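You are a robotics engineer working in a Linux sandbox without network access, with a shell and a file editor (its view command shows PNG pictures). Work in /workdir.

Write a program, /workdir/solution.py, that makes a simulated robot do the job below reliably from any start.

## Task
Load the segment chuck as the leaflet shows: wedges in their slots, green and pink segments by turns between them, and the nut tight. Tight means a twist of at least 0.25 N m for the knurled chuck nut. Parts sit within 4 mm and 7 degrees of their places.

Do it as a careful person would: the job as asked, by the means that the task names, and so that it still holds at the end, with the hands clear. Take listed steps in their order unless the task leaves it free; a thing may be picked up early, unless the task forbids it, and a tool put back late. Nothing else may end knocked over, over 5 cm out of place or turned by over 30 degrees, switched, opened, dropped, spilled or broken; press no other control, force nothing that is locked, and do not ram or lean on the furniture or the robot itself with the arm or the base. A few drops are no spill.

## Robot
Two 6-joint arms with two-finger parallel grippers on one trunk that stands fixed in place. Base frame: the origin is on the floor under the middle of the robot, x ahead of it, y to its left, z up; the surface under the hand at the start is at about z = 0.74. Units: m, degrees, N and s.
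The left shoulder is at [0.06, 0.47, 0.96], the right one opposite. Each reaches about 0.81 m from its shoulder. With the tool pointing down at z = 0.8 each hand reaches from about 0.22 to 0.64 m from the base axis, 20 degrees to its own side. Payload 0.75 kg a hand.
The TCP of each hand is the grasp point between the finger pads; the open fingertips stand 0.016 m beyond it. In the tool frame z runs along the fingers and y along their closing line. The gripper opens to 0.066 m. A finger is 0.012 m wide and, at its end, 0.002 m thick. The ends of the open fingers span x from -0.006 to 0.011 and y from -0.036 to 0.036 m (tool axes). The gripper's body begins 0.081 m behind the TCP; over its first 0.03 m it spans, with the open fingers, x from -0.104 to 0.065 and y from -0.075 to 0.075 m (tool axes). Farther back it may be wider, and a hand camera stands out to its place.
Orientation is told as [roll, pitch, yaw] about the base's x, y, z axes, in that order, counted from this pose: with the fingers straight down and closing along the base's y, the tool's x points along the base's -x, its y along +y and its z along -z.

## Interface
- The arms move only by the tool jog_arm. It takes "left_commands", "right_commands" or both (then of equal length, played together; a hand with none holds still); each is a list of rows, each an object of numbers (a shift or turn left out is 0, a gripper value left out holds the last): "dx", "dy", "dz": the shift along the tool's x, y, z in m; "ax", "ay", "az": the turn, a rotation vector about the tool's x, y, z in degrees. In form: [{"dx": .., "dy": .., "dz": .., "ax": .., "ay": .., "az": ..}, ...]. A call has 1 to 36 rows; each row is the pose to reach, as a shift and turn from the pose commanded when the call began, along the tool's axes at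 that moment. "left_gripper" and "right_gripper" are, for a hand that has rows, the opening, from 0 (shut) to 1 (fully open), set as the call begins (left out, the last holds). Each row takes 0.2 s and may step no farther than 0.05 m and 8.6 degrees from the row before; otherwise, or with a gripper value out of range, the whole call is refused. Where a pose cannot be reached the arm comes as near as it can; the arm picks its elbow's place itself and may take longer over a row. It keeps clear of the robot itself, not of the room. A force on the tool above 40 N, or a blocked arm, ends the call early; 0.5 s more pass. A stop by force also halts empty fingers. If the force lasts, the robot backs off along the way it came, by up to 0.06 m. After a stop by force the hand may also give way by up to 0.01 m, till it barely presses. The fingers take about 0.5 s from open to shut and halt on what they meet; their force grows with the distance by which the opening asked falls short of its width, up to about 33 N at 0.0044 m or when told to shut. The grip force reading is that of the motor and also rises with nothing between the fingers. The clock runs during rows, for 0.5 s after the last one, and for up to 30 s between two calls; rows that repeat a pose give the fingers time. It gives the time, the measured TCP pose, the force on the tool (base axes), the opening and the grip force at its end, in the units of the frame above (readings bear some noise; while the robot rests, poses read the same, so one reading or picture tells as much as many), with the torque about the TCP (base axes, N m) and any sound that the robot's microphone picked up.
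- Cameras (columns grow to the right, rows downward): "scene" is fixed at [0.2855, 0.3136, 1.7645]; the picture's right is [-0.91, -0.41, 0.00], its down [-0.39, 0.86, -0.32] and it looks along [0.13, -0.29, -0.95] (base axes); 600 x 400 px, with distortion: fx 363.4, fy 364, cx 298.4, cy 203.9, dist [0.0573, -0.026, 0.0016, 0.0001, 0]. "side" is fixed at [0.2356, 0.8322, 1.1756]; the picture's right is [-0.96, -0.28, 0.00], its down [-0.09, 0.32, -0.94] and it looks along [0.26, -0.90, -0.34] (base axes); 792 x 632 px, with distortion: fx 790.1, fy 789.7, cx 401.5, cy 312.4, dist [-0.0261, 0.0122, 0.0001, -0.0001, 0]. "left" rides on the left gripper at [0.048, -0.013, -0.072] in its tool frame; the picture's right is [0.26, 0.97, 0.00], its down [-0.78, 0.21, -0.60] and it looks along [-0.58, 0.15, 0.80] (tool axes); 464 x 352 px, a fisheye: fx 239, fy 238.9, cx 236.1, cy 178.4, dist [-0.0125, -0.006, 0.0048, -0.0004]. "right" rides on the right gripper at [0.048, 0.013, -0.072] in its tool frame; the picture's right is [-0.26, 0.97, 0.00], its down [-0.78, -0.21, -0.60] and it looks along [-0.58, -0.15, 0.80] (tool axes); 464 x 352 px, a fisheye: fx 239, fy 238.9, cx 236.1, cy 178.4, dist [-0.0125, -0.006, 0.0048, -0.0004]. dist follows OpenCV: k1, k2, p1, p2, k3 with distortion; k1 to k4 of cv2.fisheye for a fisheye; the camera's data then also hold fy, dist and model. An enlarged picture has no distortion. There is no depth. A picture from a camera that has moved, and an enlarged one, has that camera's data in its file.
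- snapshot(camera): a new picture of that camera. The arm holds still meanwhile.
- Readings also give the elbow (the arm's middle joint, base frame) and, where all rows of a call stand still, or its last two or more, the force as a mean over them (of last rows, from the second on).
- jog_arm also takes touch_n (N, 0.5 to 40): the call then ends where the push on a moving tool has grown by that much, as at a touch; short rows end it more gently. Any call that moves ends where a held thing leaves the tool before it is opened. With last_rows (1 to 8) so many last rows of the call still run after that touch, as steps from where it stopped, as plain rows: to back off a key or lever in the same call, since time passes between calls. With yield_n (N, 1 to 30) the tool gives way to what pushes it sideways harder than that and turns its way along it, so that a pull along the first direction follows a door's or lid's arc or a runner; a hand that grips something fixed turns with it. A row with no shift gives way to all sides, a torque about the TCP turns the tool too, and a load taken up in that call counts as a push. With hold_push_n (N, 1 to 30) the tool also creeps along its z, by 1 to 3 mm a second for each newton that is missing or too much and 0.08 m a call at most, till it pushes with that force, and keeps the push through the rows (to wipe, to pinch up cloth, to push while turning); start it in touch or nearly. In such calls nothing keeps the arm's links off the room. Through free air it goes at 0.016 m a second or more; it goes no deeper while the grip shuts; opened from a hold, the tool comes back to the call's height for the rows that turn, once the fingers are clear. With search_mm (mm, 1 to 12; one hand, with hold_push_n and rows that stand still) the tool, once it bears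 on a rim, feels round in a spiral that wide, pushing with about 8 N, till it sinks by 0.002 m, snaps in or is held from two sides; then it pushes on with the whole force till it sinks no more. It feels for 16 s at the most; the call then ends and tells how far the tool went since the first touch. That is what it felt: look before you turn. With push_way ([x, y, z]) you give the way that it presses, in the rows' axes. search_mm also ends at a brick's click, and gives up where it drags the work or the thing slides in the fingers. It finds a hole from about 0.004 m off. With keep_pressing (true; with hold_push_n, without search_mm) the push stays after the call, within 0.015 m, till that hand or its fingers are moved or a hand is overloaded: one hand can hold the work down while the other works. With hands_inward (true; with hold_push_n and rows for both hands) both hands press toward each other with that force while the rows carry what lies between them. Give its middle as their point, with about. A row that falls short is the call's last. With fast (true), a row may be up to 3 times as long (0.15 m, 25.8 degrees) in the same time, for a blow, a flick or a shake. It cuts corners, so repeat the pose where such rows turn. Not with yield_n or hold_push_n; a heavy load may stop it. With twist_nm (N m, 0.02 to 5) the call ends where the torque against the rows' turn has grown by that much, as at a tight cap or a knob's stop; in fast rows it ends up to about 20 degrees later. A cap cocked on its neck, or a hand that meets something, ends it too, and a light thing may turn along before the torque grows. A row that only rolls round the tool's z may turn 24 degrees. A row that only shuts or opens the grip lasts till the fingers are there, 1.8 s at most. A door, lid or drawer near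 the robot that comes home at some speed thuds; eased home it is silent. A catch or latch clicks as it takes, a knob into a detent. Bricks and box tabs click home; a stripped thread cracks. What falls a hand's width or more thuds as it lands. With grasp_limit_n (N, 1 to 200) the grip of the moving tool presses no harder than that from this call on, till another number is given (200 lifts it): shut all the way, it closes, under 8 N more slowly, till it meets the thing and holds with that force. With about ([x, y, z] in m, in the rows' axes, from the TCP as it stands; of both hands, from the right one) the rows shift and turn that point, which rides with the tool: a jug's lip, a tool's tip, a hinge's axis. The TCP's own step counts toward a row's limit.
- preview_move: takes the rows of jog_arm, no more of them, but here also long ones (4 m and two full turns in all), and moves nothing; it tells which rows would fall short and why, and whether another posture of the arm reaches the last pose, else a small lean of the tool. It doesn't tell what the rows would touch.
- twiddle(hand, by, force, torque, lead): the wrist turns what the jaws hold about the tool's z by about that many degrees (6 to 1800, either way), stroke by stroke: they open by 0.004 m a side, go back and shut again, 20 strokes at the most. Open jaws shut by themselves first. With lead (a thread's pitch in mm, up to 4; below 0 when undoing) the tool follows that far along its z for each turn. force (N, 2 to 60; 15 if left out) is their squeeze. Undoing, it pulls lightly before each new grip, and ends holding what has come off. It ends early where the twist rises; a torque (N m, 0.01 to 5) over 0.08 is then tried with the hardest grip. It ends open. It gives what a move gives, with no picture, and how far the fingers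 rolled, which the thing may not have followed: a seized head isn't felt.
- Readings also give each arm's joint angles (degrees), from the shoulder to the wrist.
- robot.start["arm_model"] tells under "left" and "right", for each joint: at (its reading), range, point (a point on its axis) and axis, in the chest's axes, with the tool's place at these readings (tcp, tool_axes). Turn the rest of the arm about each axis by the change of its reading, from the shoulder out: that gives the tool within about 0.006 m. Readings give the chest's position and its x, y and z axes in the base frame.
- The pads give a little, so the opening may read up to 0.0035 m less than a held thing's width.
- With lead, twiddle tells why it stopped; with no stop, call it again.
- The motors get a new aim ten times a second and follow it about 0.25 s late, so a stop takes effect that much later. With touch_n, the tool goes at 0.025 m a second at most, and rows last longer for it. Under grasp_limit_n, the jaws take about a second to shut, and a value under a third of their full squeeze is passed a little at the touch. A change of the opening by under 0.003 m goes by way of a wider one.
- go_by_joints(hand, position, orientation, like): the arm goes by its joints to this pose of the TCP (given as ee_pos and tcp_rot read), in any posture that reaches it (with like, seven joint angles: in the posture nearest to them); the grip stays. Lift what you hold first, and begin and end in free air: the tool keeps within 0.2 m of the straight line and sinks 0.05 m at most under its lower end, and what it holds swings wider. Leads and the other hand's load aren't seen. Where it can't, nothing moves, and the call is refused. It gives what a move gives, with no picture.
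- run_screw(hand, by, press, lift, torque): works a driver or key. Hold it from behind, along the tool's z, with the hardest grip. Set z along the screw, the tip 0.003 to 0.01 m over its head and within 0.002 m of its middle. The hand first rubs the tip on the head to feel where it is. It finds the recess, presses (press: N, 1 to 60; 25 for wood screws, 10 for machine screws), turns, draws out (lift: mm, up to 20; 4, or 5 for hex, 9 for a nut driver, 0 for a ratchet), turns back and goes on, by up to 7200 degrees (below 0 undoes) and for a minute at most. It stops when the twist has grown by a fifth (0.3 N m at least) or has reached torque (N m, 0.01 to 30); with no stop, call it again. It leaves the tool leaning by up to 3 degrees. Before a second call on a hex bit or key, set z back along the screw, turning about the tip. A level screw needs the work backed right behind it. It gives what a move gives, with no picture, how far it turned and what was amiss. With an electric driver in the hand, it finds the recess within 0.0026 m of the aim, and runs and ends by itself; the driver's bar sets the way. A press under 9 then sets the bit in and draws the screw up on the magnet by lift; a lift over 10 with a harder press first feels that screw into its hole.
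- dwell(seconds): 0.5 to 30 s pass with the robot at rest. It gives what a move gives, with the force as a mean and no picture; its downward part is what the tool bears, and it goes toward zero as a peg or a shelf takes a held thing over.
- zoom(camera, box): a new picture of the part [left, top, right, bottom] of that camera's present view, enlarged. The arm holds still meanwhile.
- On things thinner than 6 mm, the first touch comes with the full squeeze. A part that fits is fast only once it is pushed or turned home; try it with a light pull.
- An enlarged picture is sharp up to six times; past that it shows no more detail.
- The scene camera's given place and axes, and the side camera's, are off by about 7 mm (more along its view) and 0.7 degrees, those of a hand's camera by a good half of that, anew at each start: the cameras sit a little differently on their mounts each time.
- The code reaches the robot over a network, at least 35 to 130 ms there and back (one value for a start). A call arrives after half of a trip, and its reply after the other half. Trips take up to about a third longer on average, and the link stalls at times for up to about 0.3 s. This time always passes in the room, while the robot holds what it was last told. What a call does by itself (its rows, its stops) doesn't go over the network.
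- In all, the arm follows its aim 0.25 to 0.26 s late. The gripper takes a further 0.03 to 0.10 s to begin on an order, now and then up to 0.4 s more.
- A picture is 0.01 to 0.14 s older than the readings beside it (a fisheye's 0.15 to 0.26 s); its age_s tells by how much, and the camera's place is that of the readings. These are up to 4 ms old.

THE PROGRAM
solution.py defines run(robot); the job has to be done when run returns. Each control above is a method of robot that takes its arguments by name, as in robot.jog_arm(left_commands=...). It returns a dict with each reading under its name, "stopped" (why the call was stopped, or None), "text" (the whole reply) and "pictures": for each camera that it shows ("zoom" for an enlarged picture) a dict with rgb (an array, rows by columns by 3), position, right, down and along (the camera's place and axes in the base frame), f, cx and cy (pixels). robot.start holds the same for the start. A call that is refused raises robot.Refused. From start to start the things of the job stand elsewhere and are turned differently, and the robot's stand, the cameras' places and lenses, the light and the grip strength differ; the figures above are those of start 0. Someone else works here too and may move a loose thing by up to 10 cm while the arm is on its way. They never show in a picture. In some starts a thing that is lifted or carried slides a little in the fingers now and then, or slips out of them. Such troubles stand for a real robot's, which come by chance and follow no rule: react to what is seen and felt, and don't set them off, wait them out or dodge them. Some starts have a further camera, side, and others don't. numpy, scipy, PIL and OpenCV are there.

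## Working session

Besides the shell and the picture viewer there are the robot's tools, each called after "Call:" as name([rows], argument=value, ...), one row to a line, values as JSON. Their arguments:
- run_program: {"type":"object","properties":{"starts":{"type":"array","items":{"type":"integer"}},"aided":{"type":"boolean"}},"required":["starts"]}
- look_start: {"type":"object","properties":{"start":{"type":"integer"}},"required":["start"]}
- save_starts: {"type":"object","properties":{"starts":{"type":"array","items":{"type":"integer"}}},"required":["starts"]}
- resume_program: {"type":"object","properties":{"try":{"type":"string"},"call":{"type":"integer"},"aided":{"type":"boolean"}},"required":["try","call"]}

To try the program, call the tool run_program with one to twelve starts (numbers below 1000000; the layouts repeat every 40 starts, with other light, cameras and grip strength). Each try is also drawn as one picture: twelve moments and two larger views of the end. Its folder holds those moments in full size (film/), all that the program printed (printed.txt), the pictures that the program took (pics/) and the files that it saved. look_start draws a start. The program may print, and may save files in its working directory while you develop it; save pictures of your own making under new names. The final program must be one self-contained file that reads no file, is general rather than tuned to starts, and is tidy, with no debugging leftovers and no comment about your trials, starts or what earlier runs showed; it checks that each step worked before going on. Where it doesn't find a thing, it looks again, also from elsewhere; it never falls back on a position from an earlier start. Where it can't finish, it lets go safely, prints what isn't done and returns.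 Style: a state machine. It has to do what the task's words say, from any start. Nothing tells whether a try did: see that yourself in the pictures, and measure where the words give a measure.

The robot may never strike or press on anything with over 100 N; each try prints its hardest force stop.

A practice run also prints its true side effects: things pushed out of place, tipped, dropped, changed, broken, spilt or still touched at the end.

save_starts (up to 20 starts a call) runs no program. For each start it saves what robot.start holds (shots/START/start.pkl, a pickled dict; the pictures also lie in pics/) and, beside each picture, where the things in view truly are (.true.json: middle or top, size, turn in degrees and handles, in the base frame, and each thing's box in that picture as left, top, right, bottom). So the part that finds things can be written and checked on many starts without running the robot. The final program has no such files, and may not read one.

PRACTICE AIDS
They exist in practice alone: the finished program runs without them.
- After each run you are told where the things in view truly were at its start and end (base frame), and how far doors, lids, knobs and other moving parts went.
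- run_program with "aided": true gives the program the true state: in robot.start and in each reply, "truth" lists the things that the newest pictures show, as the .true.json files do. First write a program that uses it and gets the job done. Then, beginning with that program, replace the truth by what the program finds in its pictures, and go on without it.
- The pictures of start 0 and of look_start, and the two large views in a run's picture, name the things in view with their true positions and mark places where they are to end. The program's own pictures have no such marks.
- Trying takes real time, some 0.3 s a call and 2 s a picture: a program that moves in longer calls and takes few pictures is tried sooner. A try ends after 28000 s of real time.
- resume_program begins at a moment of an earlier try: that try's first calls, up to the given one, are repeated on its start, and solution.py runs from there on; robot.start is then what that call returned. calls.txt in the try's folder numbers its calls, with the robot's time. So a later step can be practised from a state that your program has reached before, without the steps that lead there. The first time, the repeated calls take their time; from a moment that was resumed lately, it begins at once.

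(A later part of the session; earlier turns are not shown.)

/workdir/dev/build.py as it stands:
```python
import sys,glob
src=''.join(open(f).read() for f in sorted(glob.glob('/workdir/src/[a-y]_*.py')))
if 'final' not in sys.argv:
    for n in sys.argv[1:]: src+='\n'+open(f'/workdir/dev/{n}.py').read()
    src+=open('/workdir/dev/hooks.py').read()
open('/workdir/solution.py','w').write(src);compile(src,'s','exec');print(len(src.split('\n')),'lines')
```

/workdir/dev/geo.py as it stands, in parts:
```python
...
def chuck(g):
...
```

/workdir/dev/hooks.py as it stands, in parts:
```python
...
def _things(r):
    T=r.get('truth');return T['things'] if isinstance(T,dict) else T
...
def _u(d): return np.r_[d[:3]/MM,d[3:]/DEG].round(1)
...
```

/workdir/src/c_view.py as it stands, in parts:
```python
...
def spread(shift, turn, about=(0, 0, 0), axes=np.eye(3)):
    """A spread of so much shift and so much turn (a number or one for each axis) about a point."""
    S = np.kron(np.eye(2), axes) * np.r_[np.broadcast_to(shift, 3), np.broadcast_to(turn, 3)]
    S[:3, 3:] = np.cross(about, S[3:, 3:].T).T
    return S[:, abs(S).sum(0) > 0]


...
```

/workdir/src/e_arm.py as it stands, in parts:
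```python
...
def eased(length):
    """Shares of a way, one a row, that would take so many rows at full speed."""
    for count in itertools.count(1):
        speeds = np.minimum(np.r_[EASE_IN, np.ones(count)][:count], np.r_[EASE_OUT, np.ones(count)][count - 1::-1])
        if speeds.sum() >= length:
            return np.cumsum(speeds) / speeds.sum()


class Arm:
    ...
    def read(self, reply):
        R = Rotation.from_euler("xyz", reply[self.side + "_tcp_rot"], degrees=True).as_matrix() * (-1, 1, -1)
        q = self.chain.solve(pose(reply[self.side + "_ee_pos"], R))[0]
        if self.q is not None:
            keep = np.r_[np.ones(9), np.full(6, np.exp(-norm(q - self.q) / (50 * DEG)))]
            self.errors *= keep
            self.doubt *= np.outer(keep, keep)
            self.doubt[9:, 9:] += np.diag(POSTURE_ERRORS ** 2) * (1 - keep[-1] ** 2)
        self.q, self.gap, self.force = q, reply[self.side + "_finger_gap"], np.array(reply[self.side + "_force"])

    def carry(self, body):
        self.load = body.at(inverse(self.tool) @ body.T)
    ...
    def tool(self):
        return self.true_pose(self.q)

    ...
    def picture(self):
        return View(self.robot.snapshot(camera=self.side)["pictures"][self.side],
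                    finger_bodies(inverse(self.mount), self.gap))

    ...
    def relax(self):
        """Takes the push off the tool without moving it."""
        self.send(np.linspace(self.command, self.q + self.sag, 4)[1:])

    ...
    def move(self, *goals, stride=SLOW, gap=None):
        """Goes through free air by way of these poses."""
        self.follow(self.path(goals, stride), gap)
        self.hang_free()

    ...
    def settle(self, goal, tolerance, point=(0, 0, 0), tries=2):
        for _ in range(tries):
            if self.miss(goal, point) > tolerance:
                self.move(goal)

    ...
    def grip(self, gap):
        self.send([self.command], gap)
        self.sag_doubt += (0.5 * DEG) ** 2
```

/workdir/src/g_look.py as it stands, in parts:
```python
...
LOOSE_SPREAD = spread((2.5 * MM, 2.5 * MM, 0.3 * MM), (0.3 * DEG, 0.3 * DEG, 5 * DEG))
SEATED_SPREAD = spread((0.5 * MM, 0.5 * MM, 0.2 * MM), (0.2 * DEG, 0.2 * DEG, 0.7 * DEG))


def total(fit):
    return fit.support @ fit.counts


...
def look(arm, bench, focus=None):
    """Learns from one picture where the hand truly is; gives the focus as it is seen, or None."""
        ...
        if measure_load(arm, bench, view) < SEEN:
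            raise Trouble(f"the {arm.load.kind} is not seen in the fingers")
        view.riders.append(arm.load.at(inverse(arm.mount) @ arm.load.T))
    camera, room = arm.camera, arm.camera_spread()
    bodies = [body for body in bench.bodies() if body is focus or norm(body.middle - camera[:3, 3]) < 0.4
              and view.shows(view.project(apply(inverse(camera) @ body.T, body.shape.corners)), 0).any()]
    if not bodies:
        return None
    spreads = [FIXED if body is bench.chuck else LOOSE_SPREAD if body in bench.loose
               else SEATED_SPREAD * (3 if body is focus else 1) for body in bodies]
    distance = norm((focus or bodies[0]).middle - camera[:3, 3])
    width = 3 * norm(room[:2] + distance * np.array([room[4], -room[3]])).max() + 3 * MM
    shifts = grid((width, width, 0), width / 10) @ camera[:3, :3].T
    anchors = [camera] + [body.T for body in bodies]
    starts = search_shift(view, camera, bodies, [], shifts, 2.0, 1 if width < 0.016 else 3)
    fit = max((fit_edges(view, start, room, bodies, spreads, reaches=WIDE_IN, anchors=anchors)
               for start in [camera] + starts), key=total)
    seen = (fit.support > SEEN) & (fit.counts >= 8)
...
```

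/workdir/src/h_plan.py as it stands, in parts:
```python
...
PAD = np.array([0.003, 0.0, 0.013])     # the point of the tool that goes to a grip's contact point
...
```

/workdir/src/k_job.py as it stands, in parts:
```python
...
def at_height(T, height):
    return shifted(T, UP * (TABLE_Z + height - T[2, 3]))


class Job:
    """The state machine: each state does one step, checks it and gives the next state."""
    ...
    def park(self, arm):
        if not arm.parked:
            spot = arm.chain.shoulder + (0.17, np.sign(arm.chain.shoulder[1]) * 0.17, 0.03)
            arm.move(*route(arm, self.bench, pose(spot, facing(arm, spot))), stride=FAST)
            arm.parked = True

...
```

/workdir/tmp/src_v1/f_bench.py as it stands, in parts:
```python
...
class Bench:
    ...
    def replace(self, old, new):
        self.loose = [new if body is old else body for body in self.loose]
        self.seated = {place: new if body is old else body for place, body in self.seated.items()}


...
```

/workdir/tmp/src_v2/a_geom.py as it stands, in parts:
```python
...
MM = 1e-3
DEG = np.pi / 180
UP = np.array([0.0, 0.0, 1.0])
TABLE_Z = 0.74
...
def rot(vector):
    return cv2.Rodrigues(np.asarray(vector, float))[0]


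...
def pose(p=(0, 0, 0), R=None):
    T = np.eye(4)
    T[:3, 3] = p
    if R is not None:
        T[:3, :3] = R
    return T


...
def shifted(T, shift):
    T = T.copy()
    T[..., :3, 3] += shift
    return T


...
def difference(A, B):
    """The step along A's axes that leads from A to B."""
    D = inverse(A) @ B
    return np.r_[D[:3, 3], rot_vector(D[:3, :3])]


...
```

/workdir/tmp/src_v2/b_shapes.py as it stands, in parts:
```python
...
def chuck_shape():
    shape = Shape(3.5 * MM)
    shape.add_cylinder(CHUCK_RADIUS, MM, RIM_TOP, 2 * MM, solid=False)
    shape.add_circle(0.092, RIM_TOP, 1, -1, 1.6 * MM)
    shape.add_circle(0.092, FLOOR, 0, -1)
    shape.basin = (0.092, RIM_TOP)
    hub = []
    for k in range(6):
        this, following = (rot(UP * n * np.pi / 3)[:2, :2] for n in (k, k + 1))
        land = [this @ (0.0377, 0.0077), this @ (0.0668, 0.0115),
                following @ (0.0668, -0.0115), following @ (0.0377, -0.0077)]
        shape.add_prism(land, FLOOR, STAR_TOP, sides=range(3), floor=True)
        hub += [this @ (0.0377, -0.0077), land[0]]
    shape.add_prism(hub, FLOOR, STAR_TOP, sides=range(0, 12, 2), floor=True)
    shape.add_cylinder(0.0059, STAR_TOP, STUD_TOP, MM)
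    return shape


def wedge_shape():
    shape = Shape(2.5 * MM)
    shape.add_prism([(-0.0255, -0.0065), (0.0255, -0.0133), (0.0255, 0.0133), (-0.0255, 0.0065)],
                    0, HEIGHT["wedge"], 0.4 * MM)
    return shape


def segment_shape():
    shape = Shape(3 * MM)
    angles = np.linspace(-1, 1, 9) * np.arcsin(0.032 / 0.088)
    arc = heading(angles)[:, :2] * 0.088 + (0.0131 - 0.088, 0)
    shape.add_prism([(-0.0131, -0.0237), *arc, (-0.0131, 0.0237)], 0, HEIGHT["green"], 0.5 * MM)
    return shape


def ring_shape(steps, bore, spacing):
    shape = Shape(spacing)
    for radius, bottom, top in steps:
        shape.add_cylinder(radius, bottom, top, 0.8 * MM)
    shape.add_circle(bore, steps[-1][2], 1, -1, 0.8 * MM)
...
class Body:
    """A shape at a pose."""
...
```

```bash
cd /workdir && cp -r src tmp/src_v3 && python3 - <<'E'
import re
p='src/e_arm.py';s=open(p).read()
s=s.replace('''        self.q, self.gap, self.force = q, reply[self.side + "_finger_gap"], np.array(reply[self.side + "_force"])
''','''        self.q, self.gap, self.force = q, reply[self.side + "_finger_gap"], np.array(reply[self.side + "_force"])
        self.twist = -R[:, 2] @ reply[self.side + "_moment"]
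''')
s+='''
    def roll(self, angle, step, twist=None):
        """Turns the last joint alone; tells whether the given twist has stopped it."""
        rows = [{"az": float(angle * share / DEG)} for share in eased(abs(angle) / step)]
        reply = self.robot.jog_arm(**{self.side + "_commands": rows}, **({"twist_nm": twist} if twist else {}))
        self.read(reply)
        self.command = self.command + np.eye(6)[5] * angle
        if reply["stopped"]:
            self.command[5] = self.q[5] + self.sag[5]
        return bool(reply["stopped"])
'''
# keep section spacing
s=s.replace('''        self.sag_doubt += (0.5 * DEG) ** 2



    def roll''','''        self.sag_doubt += (0.5 * DEG) ** 2

    def roll''')+'\n\n'
open(p,'w').write(s)
p='src/g_look.py';s=open(p).read()
s=s.replace('''def total(fit):''','''NUT_SPREAD = spread((0.3 * MM, 0.3 * MM, 1.5 * MM), (0.3 * DEG, 0.3 * DEG, 0))


def total(fit):''').replace('''0.7 * DEG))


NUT_SPREAD''','''0.7 * DEG))
NUT_SPREAD''')
s=s.replace('''LOOSE_SPREAD if body in bench.loose
               else SEATED_SPREAD''','''LOOSE_SPREAD if body in bench.loose
               else NUT_SPREAD if body.kind == "nut" else SEATED_SPREAD''')
open(p,'w').write(s)
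E
tail -25 src/e_arm.py
cat > dev/x_nut.py <<'E'
RESUME='/workdir/runs/011_start41/states/389_tighten.pkl'
def _tighten(self):
    arm,bench=self.pick.arm,self.bench
    def P(tag):
        r=_S['last']
        print('  ',tag,'t',r['t'],'tool',(arm.tool[:3,3]/MM-(0,0,740)).round(1),'q',(arm.q/DEG).round(2),'lead',((arm.command-arm.q-arm.sag)/DEG).round(2),'F',arm.force,'M',r[arm.side+'_moment'],'gap',round(arm.gap/MM,1),r[arm.side+'_grip_force'],
          [l for l in r['text'].split('\n') if not l.startswith(('t:','left_','right_','chest'))])
    def true_nut():
        T=[t for t in _things(_S['lastpic']) if t['name'].startswith('knurl')]
        print('   TRUE',T)
    foot=(arm.tool@arm.load.T)[2,3]
    nut=bench.seated['nut',0]=Body('nut',at_height(bench.chuck.T,foot-TABLE_Z))
    arm.load=None
    print('q5',arm.q[5]/DEG)
    for k in range(9):
        q5=arm.q[5]
        hit=arm.roll(165*DEG-arm.q[5],22*DEG,0.25);P('roll')
        nut.T=shifted(nut.T,-UP*1.75*MM*(arm.q[5]-q5)/(2*np.pi))
        if hit: break
        arm.relax();P('relax')
        arm.grip(0.058);P('open')
        arm.roll(-165*DEG-arm.q[5],24*DEG);P('back')
        look(arm,bench,nut);print('   nut',(nut.T[2,3]-.74)/MM);true_nut()
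        goal=pose(nut.T[:3,3]+UP*(0.009+0.013),rot(np.cross(arm.tool[:3,2],-UP))@arm.tool[:3,:3])
        print('   miss',_u(difference(goal,arm.tool)))
        arm.settle(goal,1.2*MM,PAD)
        arm.grip(0);P('shut')
    for k in range(3):
        r=self.robot.dwell(seconds=0.6);arm.read(r);P('dwell')
        if k<2: arm.roll(2*DEG,1*DEG);P('more')
    arm.roll(-1*DEG,1*DEG);P('less')
    arm.grip(0.058);P('open')
    look(arm,bench,nut);print('   nut',(nut.T[2,3]-.74)/MM);true_nut()
    arm.move(shifted(arm.tool,UP*0.05))
    look(arm,bench,nut);print('   nut',(nut.T[2,3]-.74)/MM);true_nut()
    self.park(arm)
Job.tighten=_tighten
E
python3 dev/build.py truth_survey x_nut; sed -n 387,391p runs/011_start41/calls.txt | cut -c1-200; head -3 runs/011_start41/calls.txt | cut -c1-200
```

```text
            self.follow(self.path([aim], SLOW))
            left = (self.tool - goal)[2, 3]
            if self.bears:
                break
            self.hang_free()
            if left < enough:
                break
            aim = shifted(goal, -UP * left / 2)
        return left

    def grip(self, gap):
        self.send([self.command], gap)
        self.sag_doubt += (0.5 * DEG) ** 2

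    def roll(self, angle, step, twist=None):
        """Turns the last joint alone; tells whether the given twist has stopped it."""
        rows = [{"az": float(angle * share / DEG)} for share in eased(abs(angle) / step)]
        reply = self.robot.jog_arm(**{self.side + "_commands": rows}, **({"twist_nm": twist} if twist else {}))
        self.read(reply)
        self.command = self.command + np.eye(6)[5] * angle
        if reply["stopped"]:
            self.command[5] = self.q[5] + self.sag[5]
        return bool(reply["stopped"])


1711 lines
387 650.0 s jog_arm
388 651.0 s jog_arm
389 652.4 s jog_arm
390 718.8 s twiddle
391 718.9 s snapshot
1 4.5 s jog_arm
2 8.9 s jog_arm
3 9.0 s snapshot
```

Call:
resume_program(try="011_start41", call=389, aided=true)

```text
start 41: the program ran to its end; ended at 762 s after 55 calls; force stops 0; side effects: none; picture: runs/012_start41/film.png
truly, at the start (base frame, m): chuck body middle [0.411, 0.049, 0.787], turned -140.0 degrees; brass wedge middle [0.537, -0.132, 0.755], turned -158.0 degrees; coarse grinding segment middle [0.528, 0.222, 0.782], turned -90.0 degrees; brass wedge middle [0.522, -0.195, 0.755], turned 5.0 degrees; fine grinding segment middle [0.395, 0.255, 0.782], turned -167.0 degrees; brass wedge middle [0.595, -0.293, 0.755], turned -13.0 degrees; coarse grinding segment middle [0.529, 0.29, 0.782], turned 180.0 degrees; brass wedge middle [0.411, -0.134, 0.755], turned -1.0 degrees; fine grinding segment middle [0.293, 0.243, 0.782], turned 167.0 degrees; brass wedge middle [0.373, -0.208, 0.755], turned -68.0 degrees; coarse grinding segment middle [0.522, 0.392, 0.782], turned -153.0 degrees; brass wedge middle [0.467, -0.29, 0.755], turned -148.0 degrees; fine grinding segment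 middle [0.423, 0.382, 0.782], turned -167.0 degrees; clamp plate middle [0.3, 0.425, 0.753], turned -27.0 degrees; thrust collar middle [0.469, -0.385, 0.744], turned -14.0 degrees; knurled chuck nut middle [0.271, -0.228, 0.749], turned 66.0 degrees
truly, at the end (base frame, m): chuck body middle [0.358, 0.005, 0.787], turned -142.0 degrees; brass wedge middle [0.307, -0.035, 0.771], turned -142.0 degrees; coarse grinding segment middle [0.311, 0.065, 0.798], turned 128.0 degrees; brass wedge middle [0.409, 0.043, 0.771], turned 37.0 degrees; fine grinding segment middle [0.406, -0.056, 0.798], turned -52.0 degrees; brass wedge middle [0.349, 0.068, 0.771], turned 97.0 degrees; coarse grinding segment middle [0.329, -0.067, 0.798], turned -113.0 degrees; brass wedge middle [0.417, -0.019, 0.771], turned -22.0 degrees; fine grinding segment middle [0.389, 0.076, 0.798], turned 67.0 degrees; brass wedge middle [0.367, -0.058, 0.771], turned -82.0 degrees; coarse grinding segment middle [0.435, 0.015, 0.798], turned 8.0 degrees; brass wedge middle [0.299, 0.029, 0.771], turned 158.0 degrees; fine grinding segment middle [0.281, -0.007, 0.798], turned -172.0 degrees; clamp plate middle [0.358, 0.005, 0.799], turned 141.0 degrees; thrust collar middle [0.358, 0.005, 0.816], turned -38.0 degrees; knurled chuck nut middle [0.358, 0.005, 0.83], turned -152.0 degrees
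q5 -146.10318396819514
```

```bash
cd /workdir; grep -v '^    mv' runs/012_start41/out.txt | cut -c1-420
```

```text
== tighten t=0 c389 
q5 -146.10318396819514
   roll t 657.0 tool [358.    4.6 113.3] q [ 57.94  48.42  53.45   0.25  76.85 164.58] lead [-0.09  1.25  0.34  0.14 -0.36  0.76] F [-0.1  0.3  6.1] M [-0.14, -0.02, 0.09] gap 40.1 32.3 ["right joints allow a turn about the tool's z of: [10.0, -340.0]"]
   relax t 658.2 tool [357.9   4.5 113.4] q [ 57.95  48.47  53.34   0.23  77.01 164.6 ] lead [-0.01 -0.05  0.11  0.03 -0.16 -0.02] F [-1.9 -1.1 -4.5] M [0.16, -0.14, 0.01] gap 40.1 32.4 ["right joints allow a turn about the tool's z of: [10.0, -340.0]"]
   open t 659.2 tool [358.5   5.6 113.5] q [ 57.95  48.41  53.43   0.24  76.56 164.6 ] lead [-0.02  0.01  0.02  0.02  0.29 -0.02] F [ 3.6  5.5 -0.6] M [-0.02, 0.04, -0.01] gap 58.1 0.0 ["right joints allow a turn about the tool's z of: [10.0, -340.0]"]
   back t 663.6 tool [357.6   3.9 114.4] q [  57.94   48.31   53.44    0.23   77.16 -165.01] lead [-0.01  0.11  0.01  0.03 -0.31 -0.01] F [-2.1 -2.9 -1.2] M [0.02, -0.07, -0.04] gap 58.1 0.1 ["right joints allow a turn about the tool's z of: [340.0, -10.0]"]
  look 1 c394 r  cam [-0.2 -0.6  0.5  0.1  0.   0.2] ch0.84/41 we0.93/26 gr0.91/65 gr0.94/50 gr0.91/52 pi0.92/53 pi0.85/85 pi0.68/54 pl0.86/114 nu0.83/122 0.4s
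   nut 91.25607056590678
   TRUE [{'name': 'knurled chuck nut', 'centre': [0.358, 0.005, 0.839], 'size': [0.042, 0.042, 0.019], 'yaw': -62.0, 'tilt': 0, 'foot_top_z': [0.83, 0.849]}]
   miss [ 0.1 -0.3 -0.3 -0.5  0.9  0. ]
   shut t 665.2 tool [358.1   4.2 113.8] q [  57.92   48.25   53.51    0.2    77.04 -165.02] lead [ 0.01  0.17 -0.06  0.05 -0.19  0.  ] F [2.4 3.7 2.3] M [-0.21, 0.11, 0.03] gap 40.1 31.9 ["right joints allow a turn about the tool's z of: [340.0, -10.0]"]
   roll t 669.8 tool [357.7   4.1 113.7] q [ 57.98  48.3   53.58   0.14  76.91 164.25] lead [-0.04  0.12 -0.13  0.12 -0.06  0.75] F [1.  2.  0.9] M [-0.28, -0.09, 0.11] gap 40.1 32.2 ["right joints allow a turn about the tool's z of: [10.0, -340.0]"]
   relax t 671.0 tool [357.7   4.1 113.7] q [ 57.97  48.21  53.76   0.16  76.73 164.23] lead [ 0.01  0.09 -0.17 -0.03  0.18  0.02] F [2.7 4.6 2.5] M [-0.18, 0.14, 0.02] gap 40.1 32.1 ["right joints allow a turn about the tool's z of: [10.0, -340.0]"]
   open t 672.0 tool [357.1   3.3 113.9] q [ 58.    48.2   53.73   0.08  77.06 164.29] lead [-0.03  0.1  -0.15  0.06 -0.14 -0.04] F [-1.3 -2.6 -1.8] M [0.05, 0.0, 0.02] gap 58.5 0.0 ["right joints allow a turn about the tool's z of: [10.0, -340.0]"]
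   back t 676.5 tool [358.    4.4 114.8] q [  57.96   48.18   53.59    0.15   76.84 -164.98] lead [ 0.01  0.12 -0.01 -0.01  0.07 -0.06] F [ 1.4  1.6 -0.3] M [0.04, -0.01, -0.03] gap 58.5 0.1 ["right joints allow a turn about the tool's z of: [340.0, -10.0]"]
  look 2 c400 r  cam [ 0.  -0.3  0.4  0.1  0.1  0.3] ch0.86/41 we0.93/26 gr0.91/65 gr0.97/50 gr0.89/55 pi0.96/54 pi0.83/91 pi0.69/54 pl0.87/117 nu0.82/122 0.4s
   nut 89.58025908223854
   TRUE [{'name': 'knurled chuck nut', 'centre': [0.358, 0.005, 0.838], 'size': [0.042, 0.042, 0.019], 'yaw': -31.0, 'tilt': 0, 'foot_top_z': [0.828, 0.847]}]
   miss [ 0.5 -0.1 -2.7 -0.5  1.1  0. ]
   shut t 680.7 tool [358.2   4.2 112.6] q [  57.65   49.04   52.26    1.01   78.13 -165.56] lead [ 0.02  0.71  0.08 -0.06  0.04  0.25] F [-0.8 -0.8  3.8] M [0.0, 0.06, 0.0] gap 40.1 32.5 ["right joints allow a turn about the tool's z of: [340.0, -10.0]"]
   roll t 685.3 tool [358.1   4.3 111.6] q [ 57.7   49.3   52.07   0.85  78.23 164.53] lead [-0.04  0.45  0.27  0.1  -0.06  0.72] F [0.8 0.5 2.2] M [0.14, 0.09, 0.11] gap 40.1 31.6 ["right joints allow a turn about the tool's z of: [10.0, -340.0]"]
   relax t 686.5 tool [358.1   4.3 111.6] q [ 57.7   49.3   52.07   0.85  78.23 164.53] lead [ 0. -0. -0.  0.  0.  0.] F [ 0.8 -1.  -1.1] M [0.04, 0.1, 0.02] gap 40.1 32.6 ["right joints allow a turn about the tool's z of: [10.0, -340.0]"]
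   open t 687.5 tool [358.1   4.3 111.6] q [ 57.7   49.3   52.07   0.85  78.23 164.53] lead [ 0. -0. -0.  0.  0.  0.] F [-0.2  0.5 -0.3] M [-0.04, 0.02, -0.06] gap 58.0 0.1 ["right joints allow a turn about the tool's z of: [10.0, -340.0]"]
   back t 691.9 tool [359.1   4.9 111.8] q [  57.68   49.26   52.11    0.75   77.9  -164.57] lead [ 0.02  0.04 -0.04  0.1   0.33 -0.43] F [3.3 3.7 0.6] M [-0.03, 0.06, -0.03] gap 58.0 0.1 ["right joints allow a turn about the tool's z of: [340.0, -10.0]"]
  look 3 c408 r  cam [ 0.  -0.2  0.6 -0.   0.2  0.2] ch0.81/40 gr0.94/63 gr0.96/38 gr0.91/53 pi0.93/56 pi0.85/89 pi0.69/52 pl0.87/114 nu0.83/123 0.4s
   nut 87.99703725597662
   TRUE [{'name': 'knurled chuck nut', 'centre': [0.358, 0.005, 0.836], 'size': [0.042, 0.042, 0.019], 'yaw': -2.0, 'tilt': 0, 'foot_top_z': [0.827, 0.846]}]
   miss [ 1.3  0.2 -1.2 -0.2  0.2 -0. ]
   shut t 695.0 tool [357.8   3.7 109.3] q [  57.7    49.05   52.89    0.88   77.41 -164.59] lead [-0.03 -0.44 -0.3   0.2   0.48 -0.05] F [ 1.   2.2 -1.5] M [0.08, -0.08, -0.03] gap 40.1 31.6 ["right joints allow a turn about the tool's z of: [340.0, -10.0]"]
   roll t 699.6 tool [357.7   4.  108.4] q [ 57.71  49.26  52.75   0.88  77.5  164.12] lead [-0.05 -0.66 -0.16  0.19  0.39  0.84] F [-0.4 -0.4 -2.6] M [0.13, -0.24, 0.11] gap 40.1 32.0 ["right joints allow a turn about the tool's z of: [10.0, -340.0]"]
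   relax t 700.8 tool [357.8   4.1 108.3] q [ 57.73  49.19  52.91   0.81  77.29 164.15] lead [-0.02  0.07 -0.16  0.07  0.21 -0.03] F [2.3 4.3 1.8] M [-0.15, 0.08, 0.0] gap 40.1 32.0 ["right joints allow a turn about the tool's z of: [10.0, -340.0]"]
   open t 702.6 tool [357.3   3.2 108.4] q [ 57.72  49.21  52.86   0.83  77.64 164.04] lead [-0.01  0.06 -0.11  0.06 -0.14  0.08] F [-1.8 -3.9 -0.8] M [0.04, 0.0, -0.01] gap 58.0 0.0 ["right joints allow a turn about the tool's z of: [10.0, -340.0]"]
   back t 707.0 tool [358.5   4.5 109.2] q [  57.72   49.22   52.68    0.75   77.38 -164.55] lead [-0.    0.04  0.08  0.13  0.12 -0.38] F [ 0.7 -1.4  0. ] M [0.01, -0.01, -0.09] gap 58.0 0.0 ["right joints allow a turn about the tool's z of: [340.0, -10.0]"]
  look 4 c415 r  cam [-0.2 -0.7 -0.   0.3 -0.   0.2] ch0.87/40 gr0.94/61 gr0.96/40 gr0.89/54 pi0.96/54 pi0.86/90 pi0.71/52 pl0.85/112 nu0.84/123 0.4s
   nut 86.35407248327232
   TRUE [{'name': 'knurled chuck nut', 'centre': [0.358, 0.005, 0.835], 'size': [0.042, 0.042, 0.019], 'yaw': 30.0, 'tilt': 0, 'foot_top_z': [0.825, 0.844]}]
   miss [ 1.7 -0.  -0.3 -0.1  0.5  0. ]
   shut t 710.1 tool [358.3   4.5 108.6] q [  57.72   49.24   52.64    0.83   77.69 -164.55] lead [-0.2   0.01  0.04 -0.07 -0.03 -0.09] F [-2.1 -1.7  0.1] M [-0.04, -0.13, -0.03] gap 40.0 31.7 ["right joints allow a turn about the tool's z of: [340.0, -10.0]"]
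   roll t 714.7 tool [357.5   3.4 107.7] q [ 57.66  49.16  53.1    0.98  77.29 164.44] lead [-0.13  0.09 -0.42 -0.22  0.37  0.46] F [-2.3 -2.2 -0.2] M [0.18, -0.11, 0.11] gap 40.0 31.6 ["right joints allow a turn about the tool's z of: [10.0, -340.0]"]
   relax t 715.9 tool [357.5   3.4 107.7] q [ 57.66  49.16  53.1    0.98  77.28 164.54] lead [-0.   0.  -0.   0.   0.  -0.1] F [1.2 1.8 0.1] M [-0.13, -0.2, 0.01] gap 40.0 32.3 ["right joints allow a turn about the tool's z of: [10.0, -340.0]"]
   open t 716.9 tool [356.4   4.  107.8] q [ 57.66  49.32  52.77   1.35  77.65 164.57] lead [-0.   -0.16  0.33 -0.37 -0.36 -0.13] F [-0.1  0.3 -0.8] M [0.04, -0.09, 0.0] gap 58.1 0.1 ["right joints allow a turn about the tool's z of: [10.0, -340.0]"]
   back t 721.4 tool [356.6   2.9 106. ] q [  57.67   49.27   53.22    1.11   77.32 -164.78] lead [-0.   -0.11 -0.12 -0.13 -0.03 -0.35] F [ 1.5  2.2 -0.1] M [-0.01, 0.03, -0.05] gap 58.1 0.0 ["right joints allow a turn about the tool's z of: [340.0, -10.0]"]
  look 5 c422 r  cam [-0.1 -0.3  0.4  0.1  0.1  0.1] ch0.81/32 we0.92/26 gr0.93/63 gr0.97/34 gr0.91/53 pi0.92/46 pi0.83/81 pi0.70/48 pl0.86/111 nu0.87/122 0.4s
   nut 84.84630652023672
   TRUE [{'name': 'knurled chuck nut', 'centre': [0.358, 0.005, 0.833], 'size': [0.042, 0.042, 0.019], 'yaw': 60.0, 'tilt': 0, 'foot_top_z': [0.824, 0.843]}]
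   miss [-1.5  0.   1.4  0.1 -0.3  0. ]
   shut t 725.7 tool [358.1   4.3 106.2] q [  57.66   49.78   52.09    1.01   77.96 -164.75] lead [ 0.01  0.4   0.16 -0.03 -0.33  0.01] F [-4.1 -7.2  0. ] M [0.16, -0.01, 0.02] gap 40.1 32.2 ["right joints allow a turn about the tool's z of: [340.0, -10.0]"]
   roll t 730.3 tool [357.9   4.  105.5] q [ 57.62  49.82  52.27   1.09  77.8  164.49] lead [ 0.05  0.37 -0.01 -0.11 -0.17  0.53] F [-0.2 -1.6  1.1] M [0.15, 0.23, 0.11] gap 40.0 31.3 ["right joints allow a turn about the tool's z of: [10.0, -340.0]"]
   relax t 731.5 tool [358.    4.1 105.5] q [ 57.62  49.85  52.2    1.09  77.83 164.58] lead [ 0.   -0.04  0.07  0.   -0.03 -0.1 ] F [2.2 3.9 1.5] M [-0.02, 0.07, 0.02] gap 40.0 31.4 ["right joints allow a turn about the tool's z of: [10.0, -340.0]"]
   open t 732.5 tool [358.1   4.4 105.2] q [ 57.64  49.74  52.46   1.05  77.45 164.61] lead [-0.02  0.07 -0.2   0.04  0.35 -0.12] F [3. 5. 0.] M [-0.07, 0.07, 0.02] gap 58.2 0.0 ["right joints allow a turn about the tool's z of: [10.0, -340.0]"]
   back t 736.9 tool [358.7   5.2 106.4] q [  57.6    49.87   51.98    1.15   77.73 -164.55] lead [ 0.02 -0.06  0.29 -0.06  0.07 -0.58] F [ 2.9  3.  -0.3] M [-0.06, 0.0, -0.04] gap 58.2 0.1 ["right joints allow a turn about the tool's z of: [340.0, -10.0]"]
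  look 6 c430 r  cam [-0.3 -0.1  0.5  0.   0.3  0.1] ch0.78/38 gr0.93/61 gr0.98/37 gr0.92/53 pi0.94/52 pi0.89/92 pi0.69/49 pl0.85/111 nu0.83/123 0.4s
   nut 83.22595403543464
   TRUE [{'name': 'knurled chuck nut', 'centre': [0.358, 0.005, 0.831], 'size': [0.042, 0.042, 0.019], 'yaw': 90.0, 'tilt': 0, 'foot_top_z': [0.822, 0.841]}]
   miss [ 1.3 -0.4 -0.7  0.1 -0.1 -0. ]
   shut t 739.9 tool [357.8   4.2 103.2] q [  57.66   49.56   53.1     1.     76.75 -164.57] lead [-0.03 -0.43 -0.15  0.    0.35  0.08] F [ 3.6  5.6 -0.3] M [-0.13, 0.02, -0.02] gap 40.1 32.1 ["right joints allow a turn about the tool's z of: [340.0, -10.0]"]
  !! call 433 stopped in row 14 (right hand): the torque grew by the amount asked; the commanded pose is now the measured one []
   roll t 743.3 tool [358.    4.  102.5] q [57.63 49.52 53.4   1.05 76.45 72.99] lead [ 0.   -0.39 -0.45 -0.05  0.65 -0.  ] F [1.9 3.1 1.7] M [-0.28, 0.03, -0.4] gap 40.1 32.0 ["right joints allow a turn about the tool's z of: [100.0, -240.0]", 'stopped in row 14 (right hand): the torque grew by the amount asked; the commanded pose is now the measured one']
   dwell t 744.5 tool [357.9   4.  102.6] q [57.63 49.52 53.39  1.07 76.48 71.99] lead [-0.   -0.38 -0.44 -0.06  0.62  1.  ] F [0.4 1.5 0.1] M [-0.01, -0.05, -0.22] gap 40.3 31.5 []
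   more t 746.6 tool [357.9   4.  102.6] q [57.63 49.51 53.4   1.06 76.47 72.3 ] lead [-0.   -0.38 -0.45 -0.05  0.63  2.7 ] F [-1.2 -3.6  0.2] M [0.25, 0.03, 0.31] gap 40.3 31.4 ["right joints allow a turn about the tool's z of: [100.0, -240.0]"]
   dwell t 747.8 tool [357.9   4.  102.6] q [57.63 49.51 53.41  1.06 76.46 72.6 ] lead [-0.   -0.37 -0.46 -0.05  0.64  2.39] F [-1.6 -3.8  0.9] M [0.4, -0.08, 0.24] gap 40.3 32.0 []
   more t 749.8 tool [357.8   4.  102.6] q [57.69 49.53 53.36  0.91 76.53 74.19] lead [-0.06 -0.4  -0.41  0.09  0.57  2.8 ] F [2.4 1.8 1.3] M [-0.03, -0.01, 0.45] gap 40.3 31.4 ["right joints allow a turn about the tool's z of: [100.0, -250.0]"]
   dwell t 751.0 tool [357.8   4.  102.6] q [57.69 49.53 53.37  0.91 76.52 74.49] lead [-0.06 -0.4  -0.42  0.1   0.58  2.5 ] F [2.1 1.8 0.9] M [0.01, -0.15, 0.31] gap 40.3 32.1 []
   less t 752.6 tool [357.8   4.  102.6] q [57.69 49.53 53.37  0.91 76.52 74.59] lead [-0.06 -0.39 -0.42  0.1   0.58  1.4 ] F [-1.7 -2.4 -0.9] M [0.26, -0.08, 0.03] gap 40.3 32.0 ["right joints allow a turn about the tool's z of: [100.0, -250.0]"]
   open t 753.7 tool [357.5   3.5 102.6] q [57.68 49.57 53.28  0.95 76.78 74.57] lead [-0.05 -0.44 -0.32  0.05  0.32  1.43] F [-0.6 -2.2 -0.5] M [0.06, 0.03, 0.0] gap 58.2 0.0 ["right joints allow a turn about the tool's z of: [100.0, -250.0]"]
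  look 7 c441 r  cam [-0.2  0.1  0.3  0.1  0.1 -0.1] ch0.93/35 gr0.96/35 gr0.96/56 gr0.66/61 pi0.60/50 pi0.92/47 pi0.82/82 pl0.85/102 nu0.85/122 0.4s
   nut 82.25717266922949
   TRUE [{'name': 'knurled chuck nut', 'centre': [0.358, 0.005, 0.83], 'size': [0.042, 0.042, 0.019], 'yaw': -152.0, 'tilt': 0, 'foot_top_z': [0.821, 0.84]}]
  look 8 c443 r  cam [ 0.1 -0.  -0.  -0.   0.1 -0.1] ch0.84/55 we0.90/27 gr0.96/42 gr0.91/61 gr0.77/88 pi0.73/70 pi0.88/63 pi0.88/113 pl0.92/122 nu0.87/122 0.5s
   nut 82.43783578392694
   TRUE [{'name': 'knurled chuck nut', 'centre': [0.358, 0.005, 0.83], 'size': [0.042, 0.042, 0.019], 'yaw': -152.0, 'tilt': 0, 'foot_top_z': [0.821, 0.84]}]
```

View /workdir/runs/012_start41/film.png

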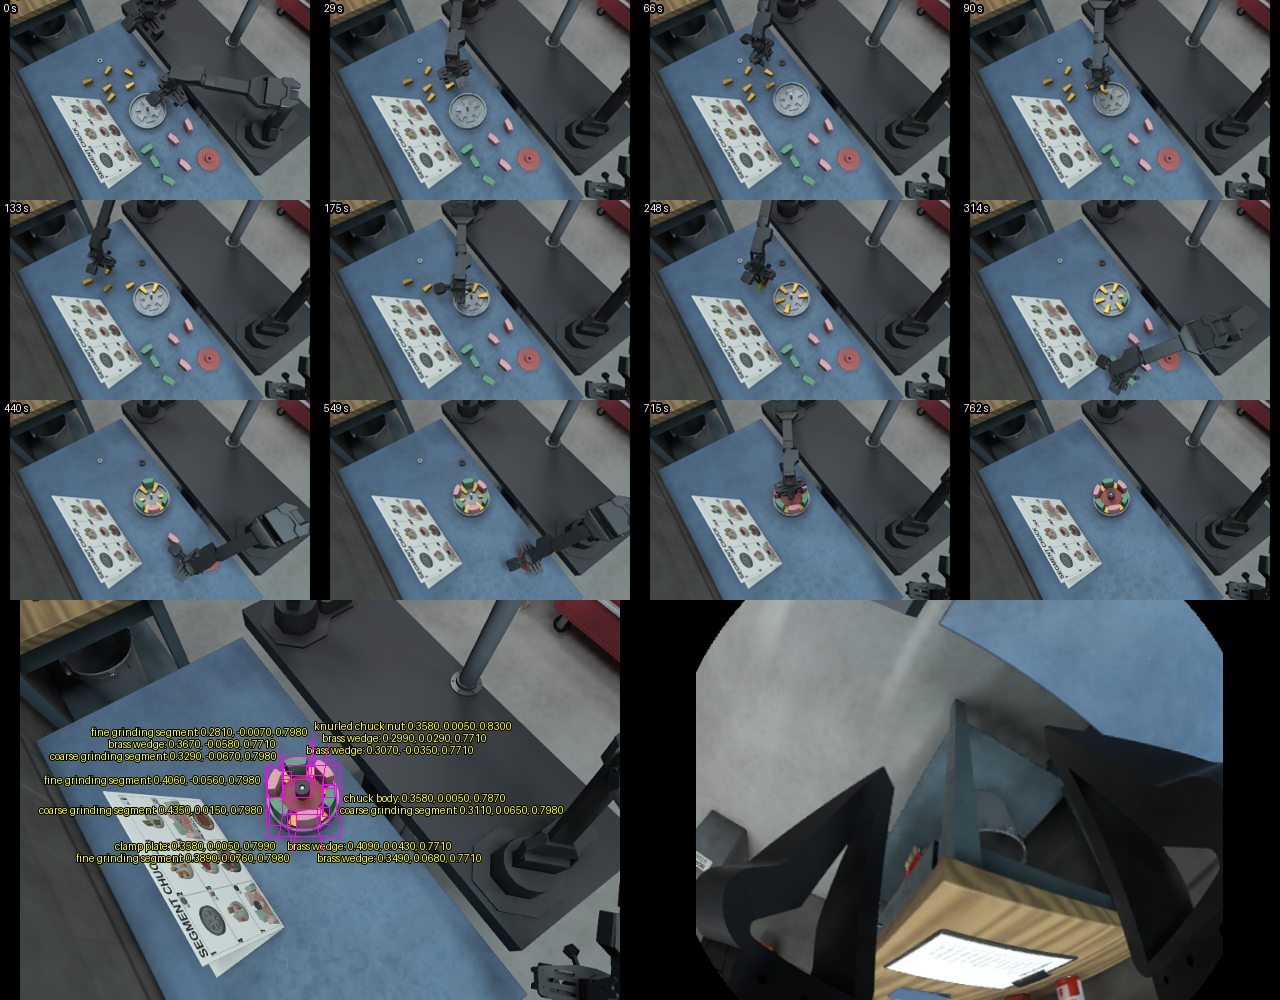

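```bash
cd /workdir && python3 - <<'E'
s=open('dev/x_nut.py').read()
a=s.index("    for k in range(9):");b=s.index("Job.tighten")
s=s[:a]+'''    for k in range(6):
        q5=arm.q[5]
        hit=arm.roll(165*DEG-arm.q[5],24*DEG)
        nut.T=shifted(nut.T,-UP*1.75*MM*(arm.q[5]-q5)/(2*np.pi))
        arm.grip(0.056)
        arm.roll(-165*DEG-arm.q[5],24*DEG)
        look(arm,bench,nut);print('   nut',(nut.T[2,3]-.74)/MM);true_nut()
        goal=pose(nut.T[:3,3]+UP*(0.009+0.013),rot(np.cross(arm.tool[:3,2],-UP))@arm.tool[:3,:3])
        arm.settle(goal,1.5*MM,PAD)
        arm.grip(0)
    def step(a):
        r=self.robot.jog_arm(right_commands=[{'az':a/2},{'az':a},{'az':a},{'az':a}]);arm.read(r);arm.command=arm.command+np.eye(6)[5]*a*DEG
        print(f'  step {a} t {r["t"]} q5 {arm.q[5]/DEG:.2f} lead {(arm.command-arm.q-arm.sag)[5]/DEG:.2f} twist {arm.twist:.2f} gap {arm.gap/MM:.1f}',[l for l in r['text'].split('\\n') if not l.startswith(('t:','left_','right_','chest','right j'))])
    def peek():
        arm.picture();true_nut()
    arm.roll(25*DEG-arm.q[5],24*DEG);P('roll');peek()
    top=0
    for k in range(40):
        step(3.)
        if k%3==2: peek()
        top+=arm.twist>0.6
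        if top>=7: break
    peek()
    for k in range(14):
        step(-2.)
        if k%2: peek()
    arm.grip(0.058);P('open');peek()
    arm.move(shifted(arm.tool,UP*0.05))
'''+s[b:]
open('dev/x_nut.py','w').write(s)
E
python3 dev/build.py truth_survey x_nut
```

```text
1717 lines
```

Call:
resume_program(try="011_start41", call=389, aided=true)

```text
start 41: the program ran to its end; ended at 819 s after 117 calls; force stops 0; side effects: none; picture: runs/013_start41/film.png
truly, at the start (base frame, m): chuck body middle [0.411, 0.049, 0.787], turned -140.0 degrees; brass wedge middle [0.537, -0.132, 0.755], turned -158.0 degrees; coarse grinding segment middle [0.528, 0.222, 0.782], turned -90.0 degrees; brass wedge middle [0.522, -0.195, 0.755], turned 5.0 degrees; fine grinding segment middle [0.395, 0.255, 0.782], turned -167.0 degrees; brass wedge middle [0.595, -0.293, 0.755], turned -13.0 degrees; coarse grinding segment middle [0.529, 0.29, 0.782], turned 180.0 degrees; brass wedge middle [0.411, -0.134, 0.755], turned -1.0 degrees; fine grinding segment middle [0.293, 0.243, 0.782], turned 167.0 degrees; brass wedge middle [0.373, -0.208, 0.755], turned -68.0 degrees; coarse grinding segment middle [0.522, 0.392, 0.782], turned -153.0 degrees; brass wedge middle [0.467, -0.29, 0.755], turned -148.0 degrees; fine grinding segment middle [0.423, 0.382, 0.782], turned -167.0 degrees; clamp plate middle [0.3, 0.425, 0.753], turned -27.0 degrees; thrust collar middle [0.469, -0.385, 0.744], turned -14.0 degrees; knurled chuck nut middle [0.271, -0.228, 0.749], turned 66.0 degrees
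truly, at the end (base frame, m): chuck body middle [0.358, 0.004, 0.787], turned -142.0 degrees; brass wedge middle [0.307, -0.035, 0.771], turned -142.0 degrees; coarse grinding segment middle [0.311, 0.065, 0.798], turned 128.0 degrees; brass wedge middle [0.409, 0.043, 0.771], turned 37.0 degrees; fine grinding segment middle [0.406, -0.056, 0.798], turned -52.0 degrees; brass wedge middle [0.35, 0.068, 0.771], turned 97.0 degrees; coarse grinding segment middle [0.329, -0.067, 0.798], turned -113.0 degrees; brass wedge middle [0.417, -0.019, 0.771], turned -22.0 degrees; fine grinding segment middle [0.389, 0.076, 0.798], turned 67.0 degrees; brass wedge middle [0.367, -0.058, 0.771], turned -82.0 degrees; coarse grinding segment middle [0.435, 0.014, 0.798], turned 8.0 degrees; brass wedge middle [0.299, 0.029, 0.771], turned 158.0 degrees; fine grinding segment middle [0.281, -0.007, 0.798], turned -172.0 degrees; clamp plate middle [0.358, 0.005, 0.799], turned 140.0 degrees; thrust collar middle [0.358, 0.005, 0.816], turned -41.0 degrees; knurled chuck nut middle [0.358, 0.004, 0.83], turned -165.0 degrees
q5 -146.10318396819514
```

```bash
cd /workdir; grep -v -E '^    mv|look' runs/013_start41/out.txt | sed -E "s/\{'name.*'centre'/c/; s/'size': [^]]*\], //" | cut -c1-200
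```

```text
== tighten t=0 c389 
q5 -146.10318396819514
   nut 91.39061420317817
   TRUE [c: [0.358, 0.005, 0.839], 'yaw': -62.0, 'tilt': 0, 'foot_top_z': [0.83, 0.849]}]
   nut 89.64304295564018
   TRUE [c: [0.358, 0.005, 0.838], 'yaw': -31.0, 'tilt': 0, 'foot_top_z': [0.828, 0.847]}]
   nut 87.97348454080344
   TRUE [c: [0.358, 0.005, 0.836], 'yaw': 0.0, 'tilt': 0, 'foot_top_z': [0.827, 0.846]}]
   nut 86.44084483165415
   TRUE [c: [0.358, 0.005, 0.835], 'yaw': 31.0, 'tilt': 0, 'foot_top_z': [0.825, 0.844]}]
   nut 84.89455276309077
   TRUE [c: [0.358, 0.005, 0.833], 'yaw': 61.0, 'tilt': 0, 'foot_top_z': [0.824, 0.843]}]
   nut 83.10095635922498
   TRUE [c: [0.358, 0.005, 0.831], 'yaw': 92.0, 'tilt': 0, 'foot_top_z': [0.822, 0.841]}]
   roll t 736.1 tool [358.3   4.2 104.8] q [57.64 49.54 52.9   0.98 77.   24.52] lead [-0.03  0.44  0.47 -0.12  0.03  0.61] F [-1.6 -1.7  0. ] M [0.28, 0.02, 0.08] gap 40.0 31.3 ["right joints allow a
   TRUE [c: [0.358, 0.005, 0.831], 'yaw': -98.0, 'tilt': 0, 'foot_top_z': [0.821, 0.84]}]
  step 3.0 t 737.6 q5 27.40 lead 0.72 twist 0.10 gap 40.0 []
  step 3.0 t 739.0 q5 30.32 lead 0.81 twist 0.11 gap 40.0 []
  step 3.0 t 740.4 q5 33.53 lead 0.60 twist 0.11 gap 40.0 []
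   TRUE [c: [0.358, 0.005, 0.83], 'yaw': -108.0, 'tilt': 0, 'foot_top_z': [0.821, 0.84]}]
  step 3.0 t 741.9 q5 36.55 lead 0.57 twist 0.17 gap 40.0 []
  step 3.0 t 743.3 q5 39.55 lead 0.57 twist 0.18 gap 40.0 []
  step 3.0 t 744.7 q5 42.26 lead 0.86 twist 0.20 gap 40.0 []
   TRUE [c: [0.358, 0.005, 0.83], 'yaw': -116.0, 'tilt': 0, 'foot_top_z': [0.821, 0.84]}]
  step 3.0 t 746.2 q5 45.48 lead 0.65 twist 0.21 gap 40.0 []
  step 3.0 t 747.6 q5 48.30 lead 0.83 twist 0.19 gap 40.2 []
  step 3.0 t 749.0 q5 51.47 lead 0.66 twist 0.24 gap 40.2 []
   TRUE [c: [0.358, 0.005, 0.83], 'yaw': -126.0, 'tilt': 0, 'foot_top_z': [0.821, 0.84]}]
  step 3.0 t 750.5 q5 54.07 lead 1.06 twist 0.24 gap 40.2 []
  step 3.0 t 751.9 q5 57.18 lead 0.94 twist 0.28 gap 40.2 []
  step 3.0 t 753.4 q5 60.08 lead 1.04 twist 0.25 gap 40.2 []
   TRUE [c: [0.358, 0.005, 0.83], 'yaw': -134.0, 'tilt': 0, 'foot_top_z': [0.821, 0.84]}]
  step 3.0 t 754.9 q5 63.10 lead 1.02 twist 0.29 gap 40.2 []
  step 3.0 t 756.3 q5 66.01 lead 1.11 twist 0.33 gap 40.2 []
  step 3.0 t 757.7 q5 69.20 lead 0.92 twist 0.36 gap 40.2 []
   TRUE [c: [0.358, 0.005, 0.83], 'yaw': -143.0, 'tilt': 0, 'foot_top_z': [0.821, 0.84]}]
  step 3.0 t 759.2 q5 72.00 lead 1.13 twist 0.42 gap 40.3 []
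  step 3.0 t 760.6 q5 75.00 lead 1.12 twist 0.38 gap 40.3 []
  step 3.0 t 762.0 q5 77.93 lead 1.20 twist 0.42 gap 40.3 []
   TRUE [c: [0.358, 0.005, 0.83], 'yaw': -152.0, 'tilt': 0, 'foot_top_z': [0.821, 0.84]}]
  step 3.0 t 763.5 q5 80.99 lead 1.14 twist 0.41 gap 40.3 []
  step 3.0 t 765.0 q5 83.59 lead 1.54 twist 0.48 gap 40.3 []
  step 3.0 t 766.4 q5 86.70 lead 1.43 twist 0.48 gap 40.3 []
   TRUE [c: [0.358, 0.005, 0.83], 'yaw': -161.0, 'tilt': 0, 'foot_top_z': [0.821, 0.84]}]
  step 3.0 t 767.9 q5 89.71 lead 1.42 twist 0.48 gap 40.3 []
  step 3.0 t 769.3 q5 92.43 lead 1.70 twist 0.56 gap 40.3 []
  step 3.0 t 770.7 q5 95.59 lead 1.54 twist 0.60 gap 40.3 []
   TRUE [c: [0.358, 0.005, 0.83], 'yaw': -169.0, 'tilt': 0, 'foot_top_z': [0.821, 0.84]}]
  step 3.0 t 772.2 q5 98.47 lead 1.66 twist 0.56 gap 40.4 []
  step 3.0 t 773.6 q5 101.44 lead 1.69 twist 0.58 gap 40.4 []
  step 3.0 t 775.0 q5 104.56 lead 1.57 twist 0.46 gap 40.6 []
   TRUE [c: [0.358, 0.005, 0.83], 'yaw': -175.0, 'tilt': 0, 'foot_top_z': [0.821, 0.84]}]
  step 3.0 t 776.6 q5 107.64 lead 1.48 twist 0.57 gap 41.1 []
  step 3.0 t 778.0 q5 110.72 lead 1.41 twist 0.47 gap 40.7 []
  step 3.0 t 779.4 q5 114.27 lead 0.86 twist 0.22 gap 40.4 []
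   TRUE [c: [0.358, 0.005, 0.83], 'yaw': -176.0, 'tilt': 0, 'foot_top_z': [0.821, 0.84]}]
  step 3.0 t 780.9 q5 117.05 lead 1.07 twist 0.29 gap 40.3 []
  step 3.0 t 782.3 q5 119.90 lead 1.22 twist 0.34 gap 39.5 []
  step 3.0 t 783.7 q5 122.92 lead 1.20 twist 0.45 gap 39.7 []
   TRUE [c: [0.358, 0.005, 0.83], 'yaw': -177.0, 'tilt': 0, 'foot_top_z': [0.821, 0.84]}]
  step 3.0 t 785.2 q5 125.37 lead 1.75 twist 0.44 gap 39.7 []
  step 3.0 t 786.6 q5 129.55 lead 0.57 twist 0.14 gap 39.0 []
  step 3.0 t 788.0 q5 131.20 lead 1.93 twist 0.74 gap 39.0 []
   TRUE [c: [0.358, 0.004, 0.83], 'yaw': -178.0, 'tilt': 0, 'foot_top_z': [0.821, 0.84]}]
  step 3.0 t 789.6 q5 134.05 lead 2.07 twist 0.76 gap 39.0 []
  step 3.0 t 791.0 q5 137.03 lead 2.09 twist 0.78 gap 39.0 []
  step 3.0 t 792.4 q5 139.88 lead 2.25 twist 0.81 gap 39.0 []
   TRUE [c: [0.358, 0.004, 0.83], 'yaw': 174.0, 'tilt': 0, 'foot_top_z': [0.821, 0.84]}]
  step 3.0 t 793.9 q5 143.09 lead 2.03 twist 0.89 gap 39.0 []
   TRUE [c: [0.358, 0.004, 0.83], 'yaw': 171.0, 'tilt': 0, 'foot_top_z': [0.821, 0.84]}]
  step -2.0 t 795.4 q5 143.39 lead -0.26 twist 0.09 gap 39.0 []
  step -2.0 t 796.9 q5 142.10 lead -0.98 twist -0.40 gap 39.0 []
   TRUE [c: [0.358, 0.004, 0.83], 'yaw': 171.0, 'tilt': 0, 'foot_top_z': [0.821, 0.84]}]
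  step -2.0 t 798.4 q5 140.38 lead -1.26 twist -0.54 gap 39.0 []
  step -2.0 t 799.8 q5 138.17 lead -1.05 twist -0.50 gap 39.0 []
   TRUE [c: [0.358, 0.004, 0.83], 'yaw': 175.0, 'tilt': 0, 'foot_top_z': [0.821, 0.84]}]
  step -2.0 t 801.3 q5 136.04 lead -0.92 twist -0.46 gap 39.0 []
  step -2.0 t 802.7 q5 134.13 lead -1.00 twist -0.46 gap 39.0 []
   TRUE [c: [0.358, 0.004, 0.83], 'yaw': 179.0, 'tilt': 0, 'foot_top_z': [0.821, 0.84]}]
  step -2.0 t 804.2 q5 132.11 lead -0.99 twist -0.48 gap 39.0 []
  step -2.0 t 805.6 q5 130.06 lead -0.93 twist -0.44 gap 39.0 []
   TRUE [c: [0.358, 0.004, 0.83], 'yaw': -177.0, 'tilt': 0, 'foot_top_z': [0.821, 0.84]}]
  step -2.0 t 807.1 q5 128.05 lead -0.92 twist -0.40 gap 39.0 []
  step -2.0 t 808.5 q5 126.09 lead -0.97 twist -0.38 gap 39.0 []
   TRUE [c: [0.358, 0.004, 0.83], 'yaw': -173.0, 'tilt': 0, 'foot_top_z': [0.821, 0.84]}]
  step -2.0 t 810.0 q5 123.93 lead -0.80 twist -0.38 gap 39.0 []
  step -2.0 t 811.4 q5 122.01 lead -0.89 twist -0.34 gap 39.0 []
   TRUE [c: [0.358, 0.004, 0.83], 'yaw': -169.0, 'tilt': 0, 'foot_top_z': [0.821, 0.84]}]
  step -2.0 t 812.9 q5 119.91 lead -0.79 twist -0.39 gap 39.0 []
  step -2.0 t 814.3 q5 117.95 lead -0.83 twist -0.35 gap 39.0 []
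   TRUE [c: [0.358, 0.004, 0.83], 'yaw': -165.0, 'tilt': 0, 'foot_top_z': [0.821, 0.84]}]
   open t 816.3 tool [352.8  11.3 104.4] q [ 58.24  49.9   52.33   1.72  76.66 117.76] lead [-0.63  0.09  1.05 -0.85  0.37 -0.64] F [-1.8 -3.8 -0.1] M [0.02, 0.0, -0.01] gap 58.1 0.0 ["right joints al
   TRUE [c: [0.358, 0.004, 0.83], 'yaw': -165.0, 'tilt': 0, 'foot_top_z': [0.821, 0.84]}]
```

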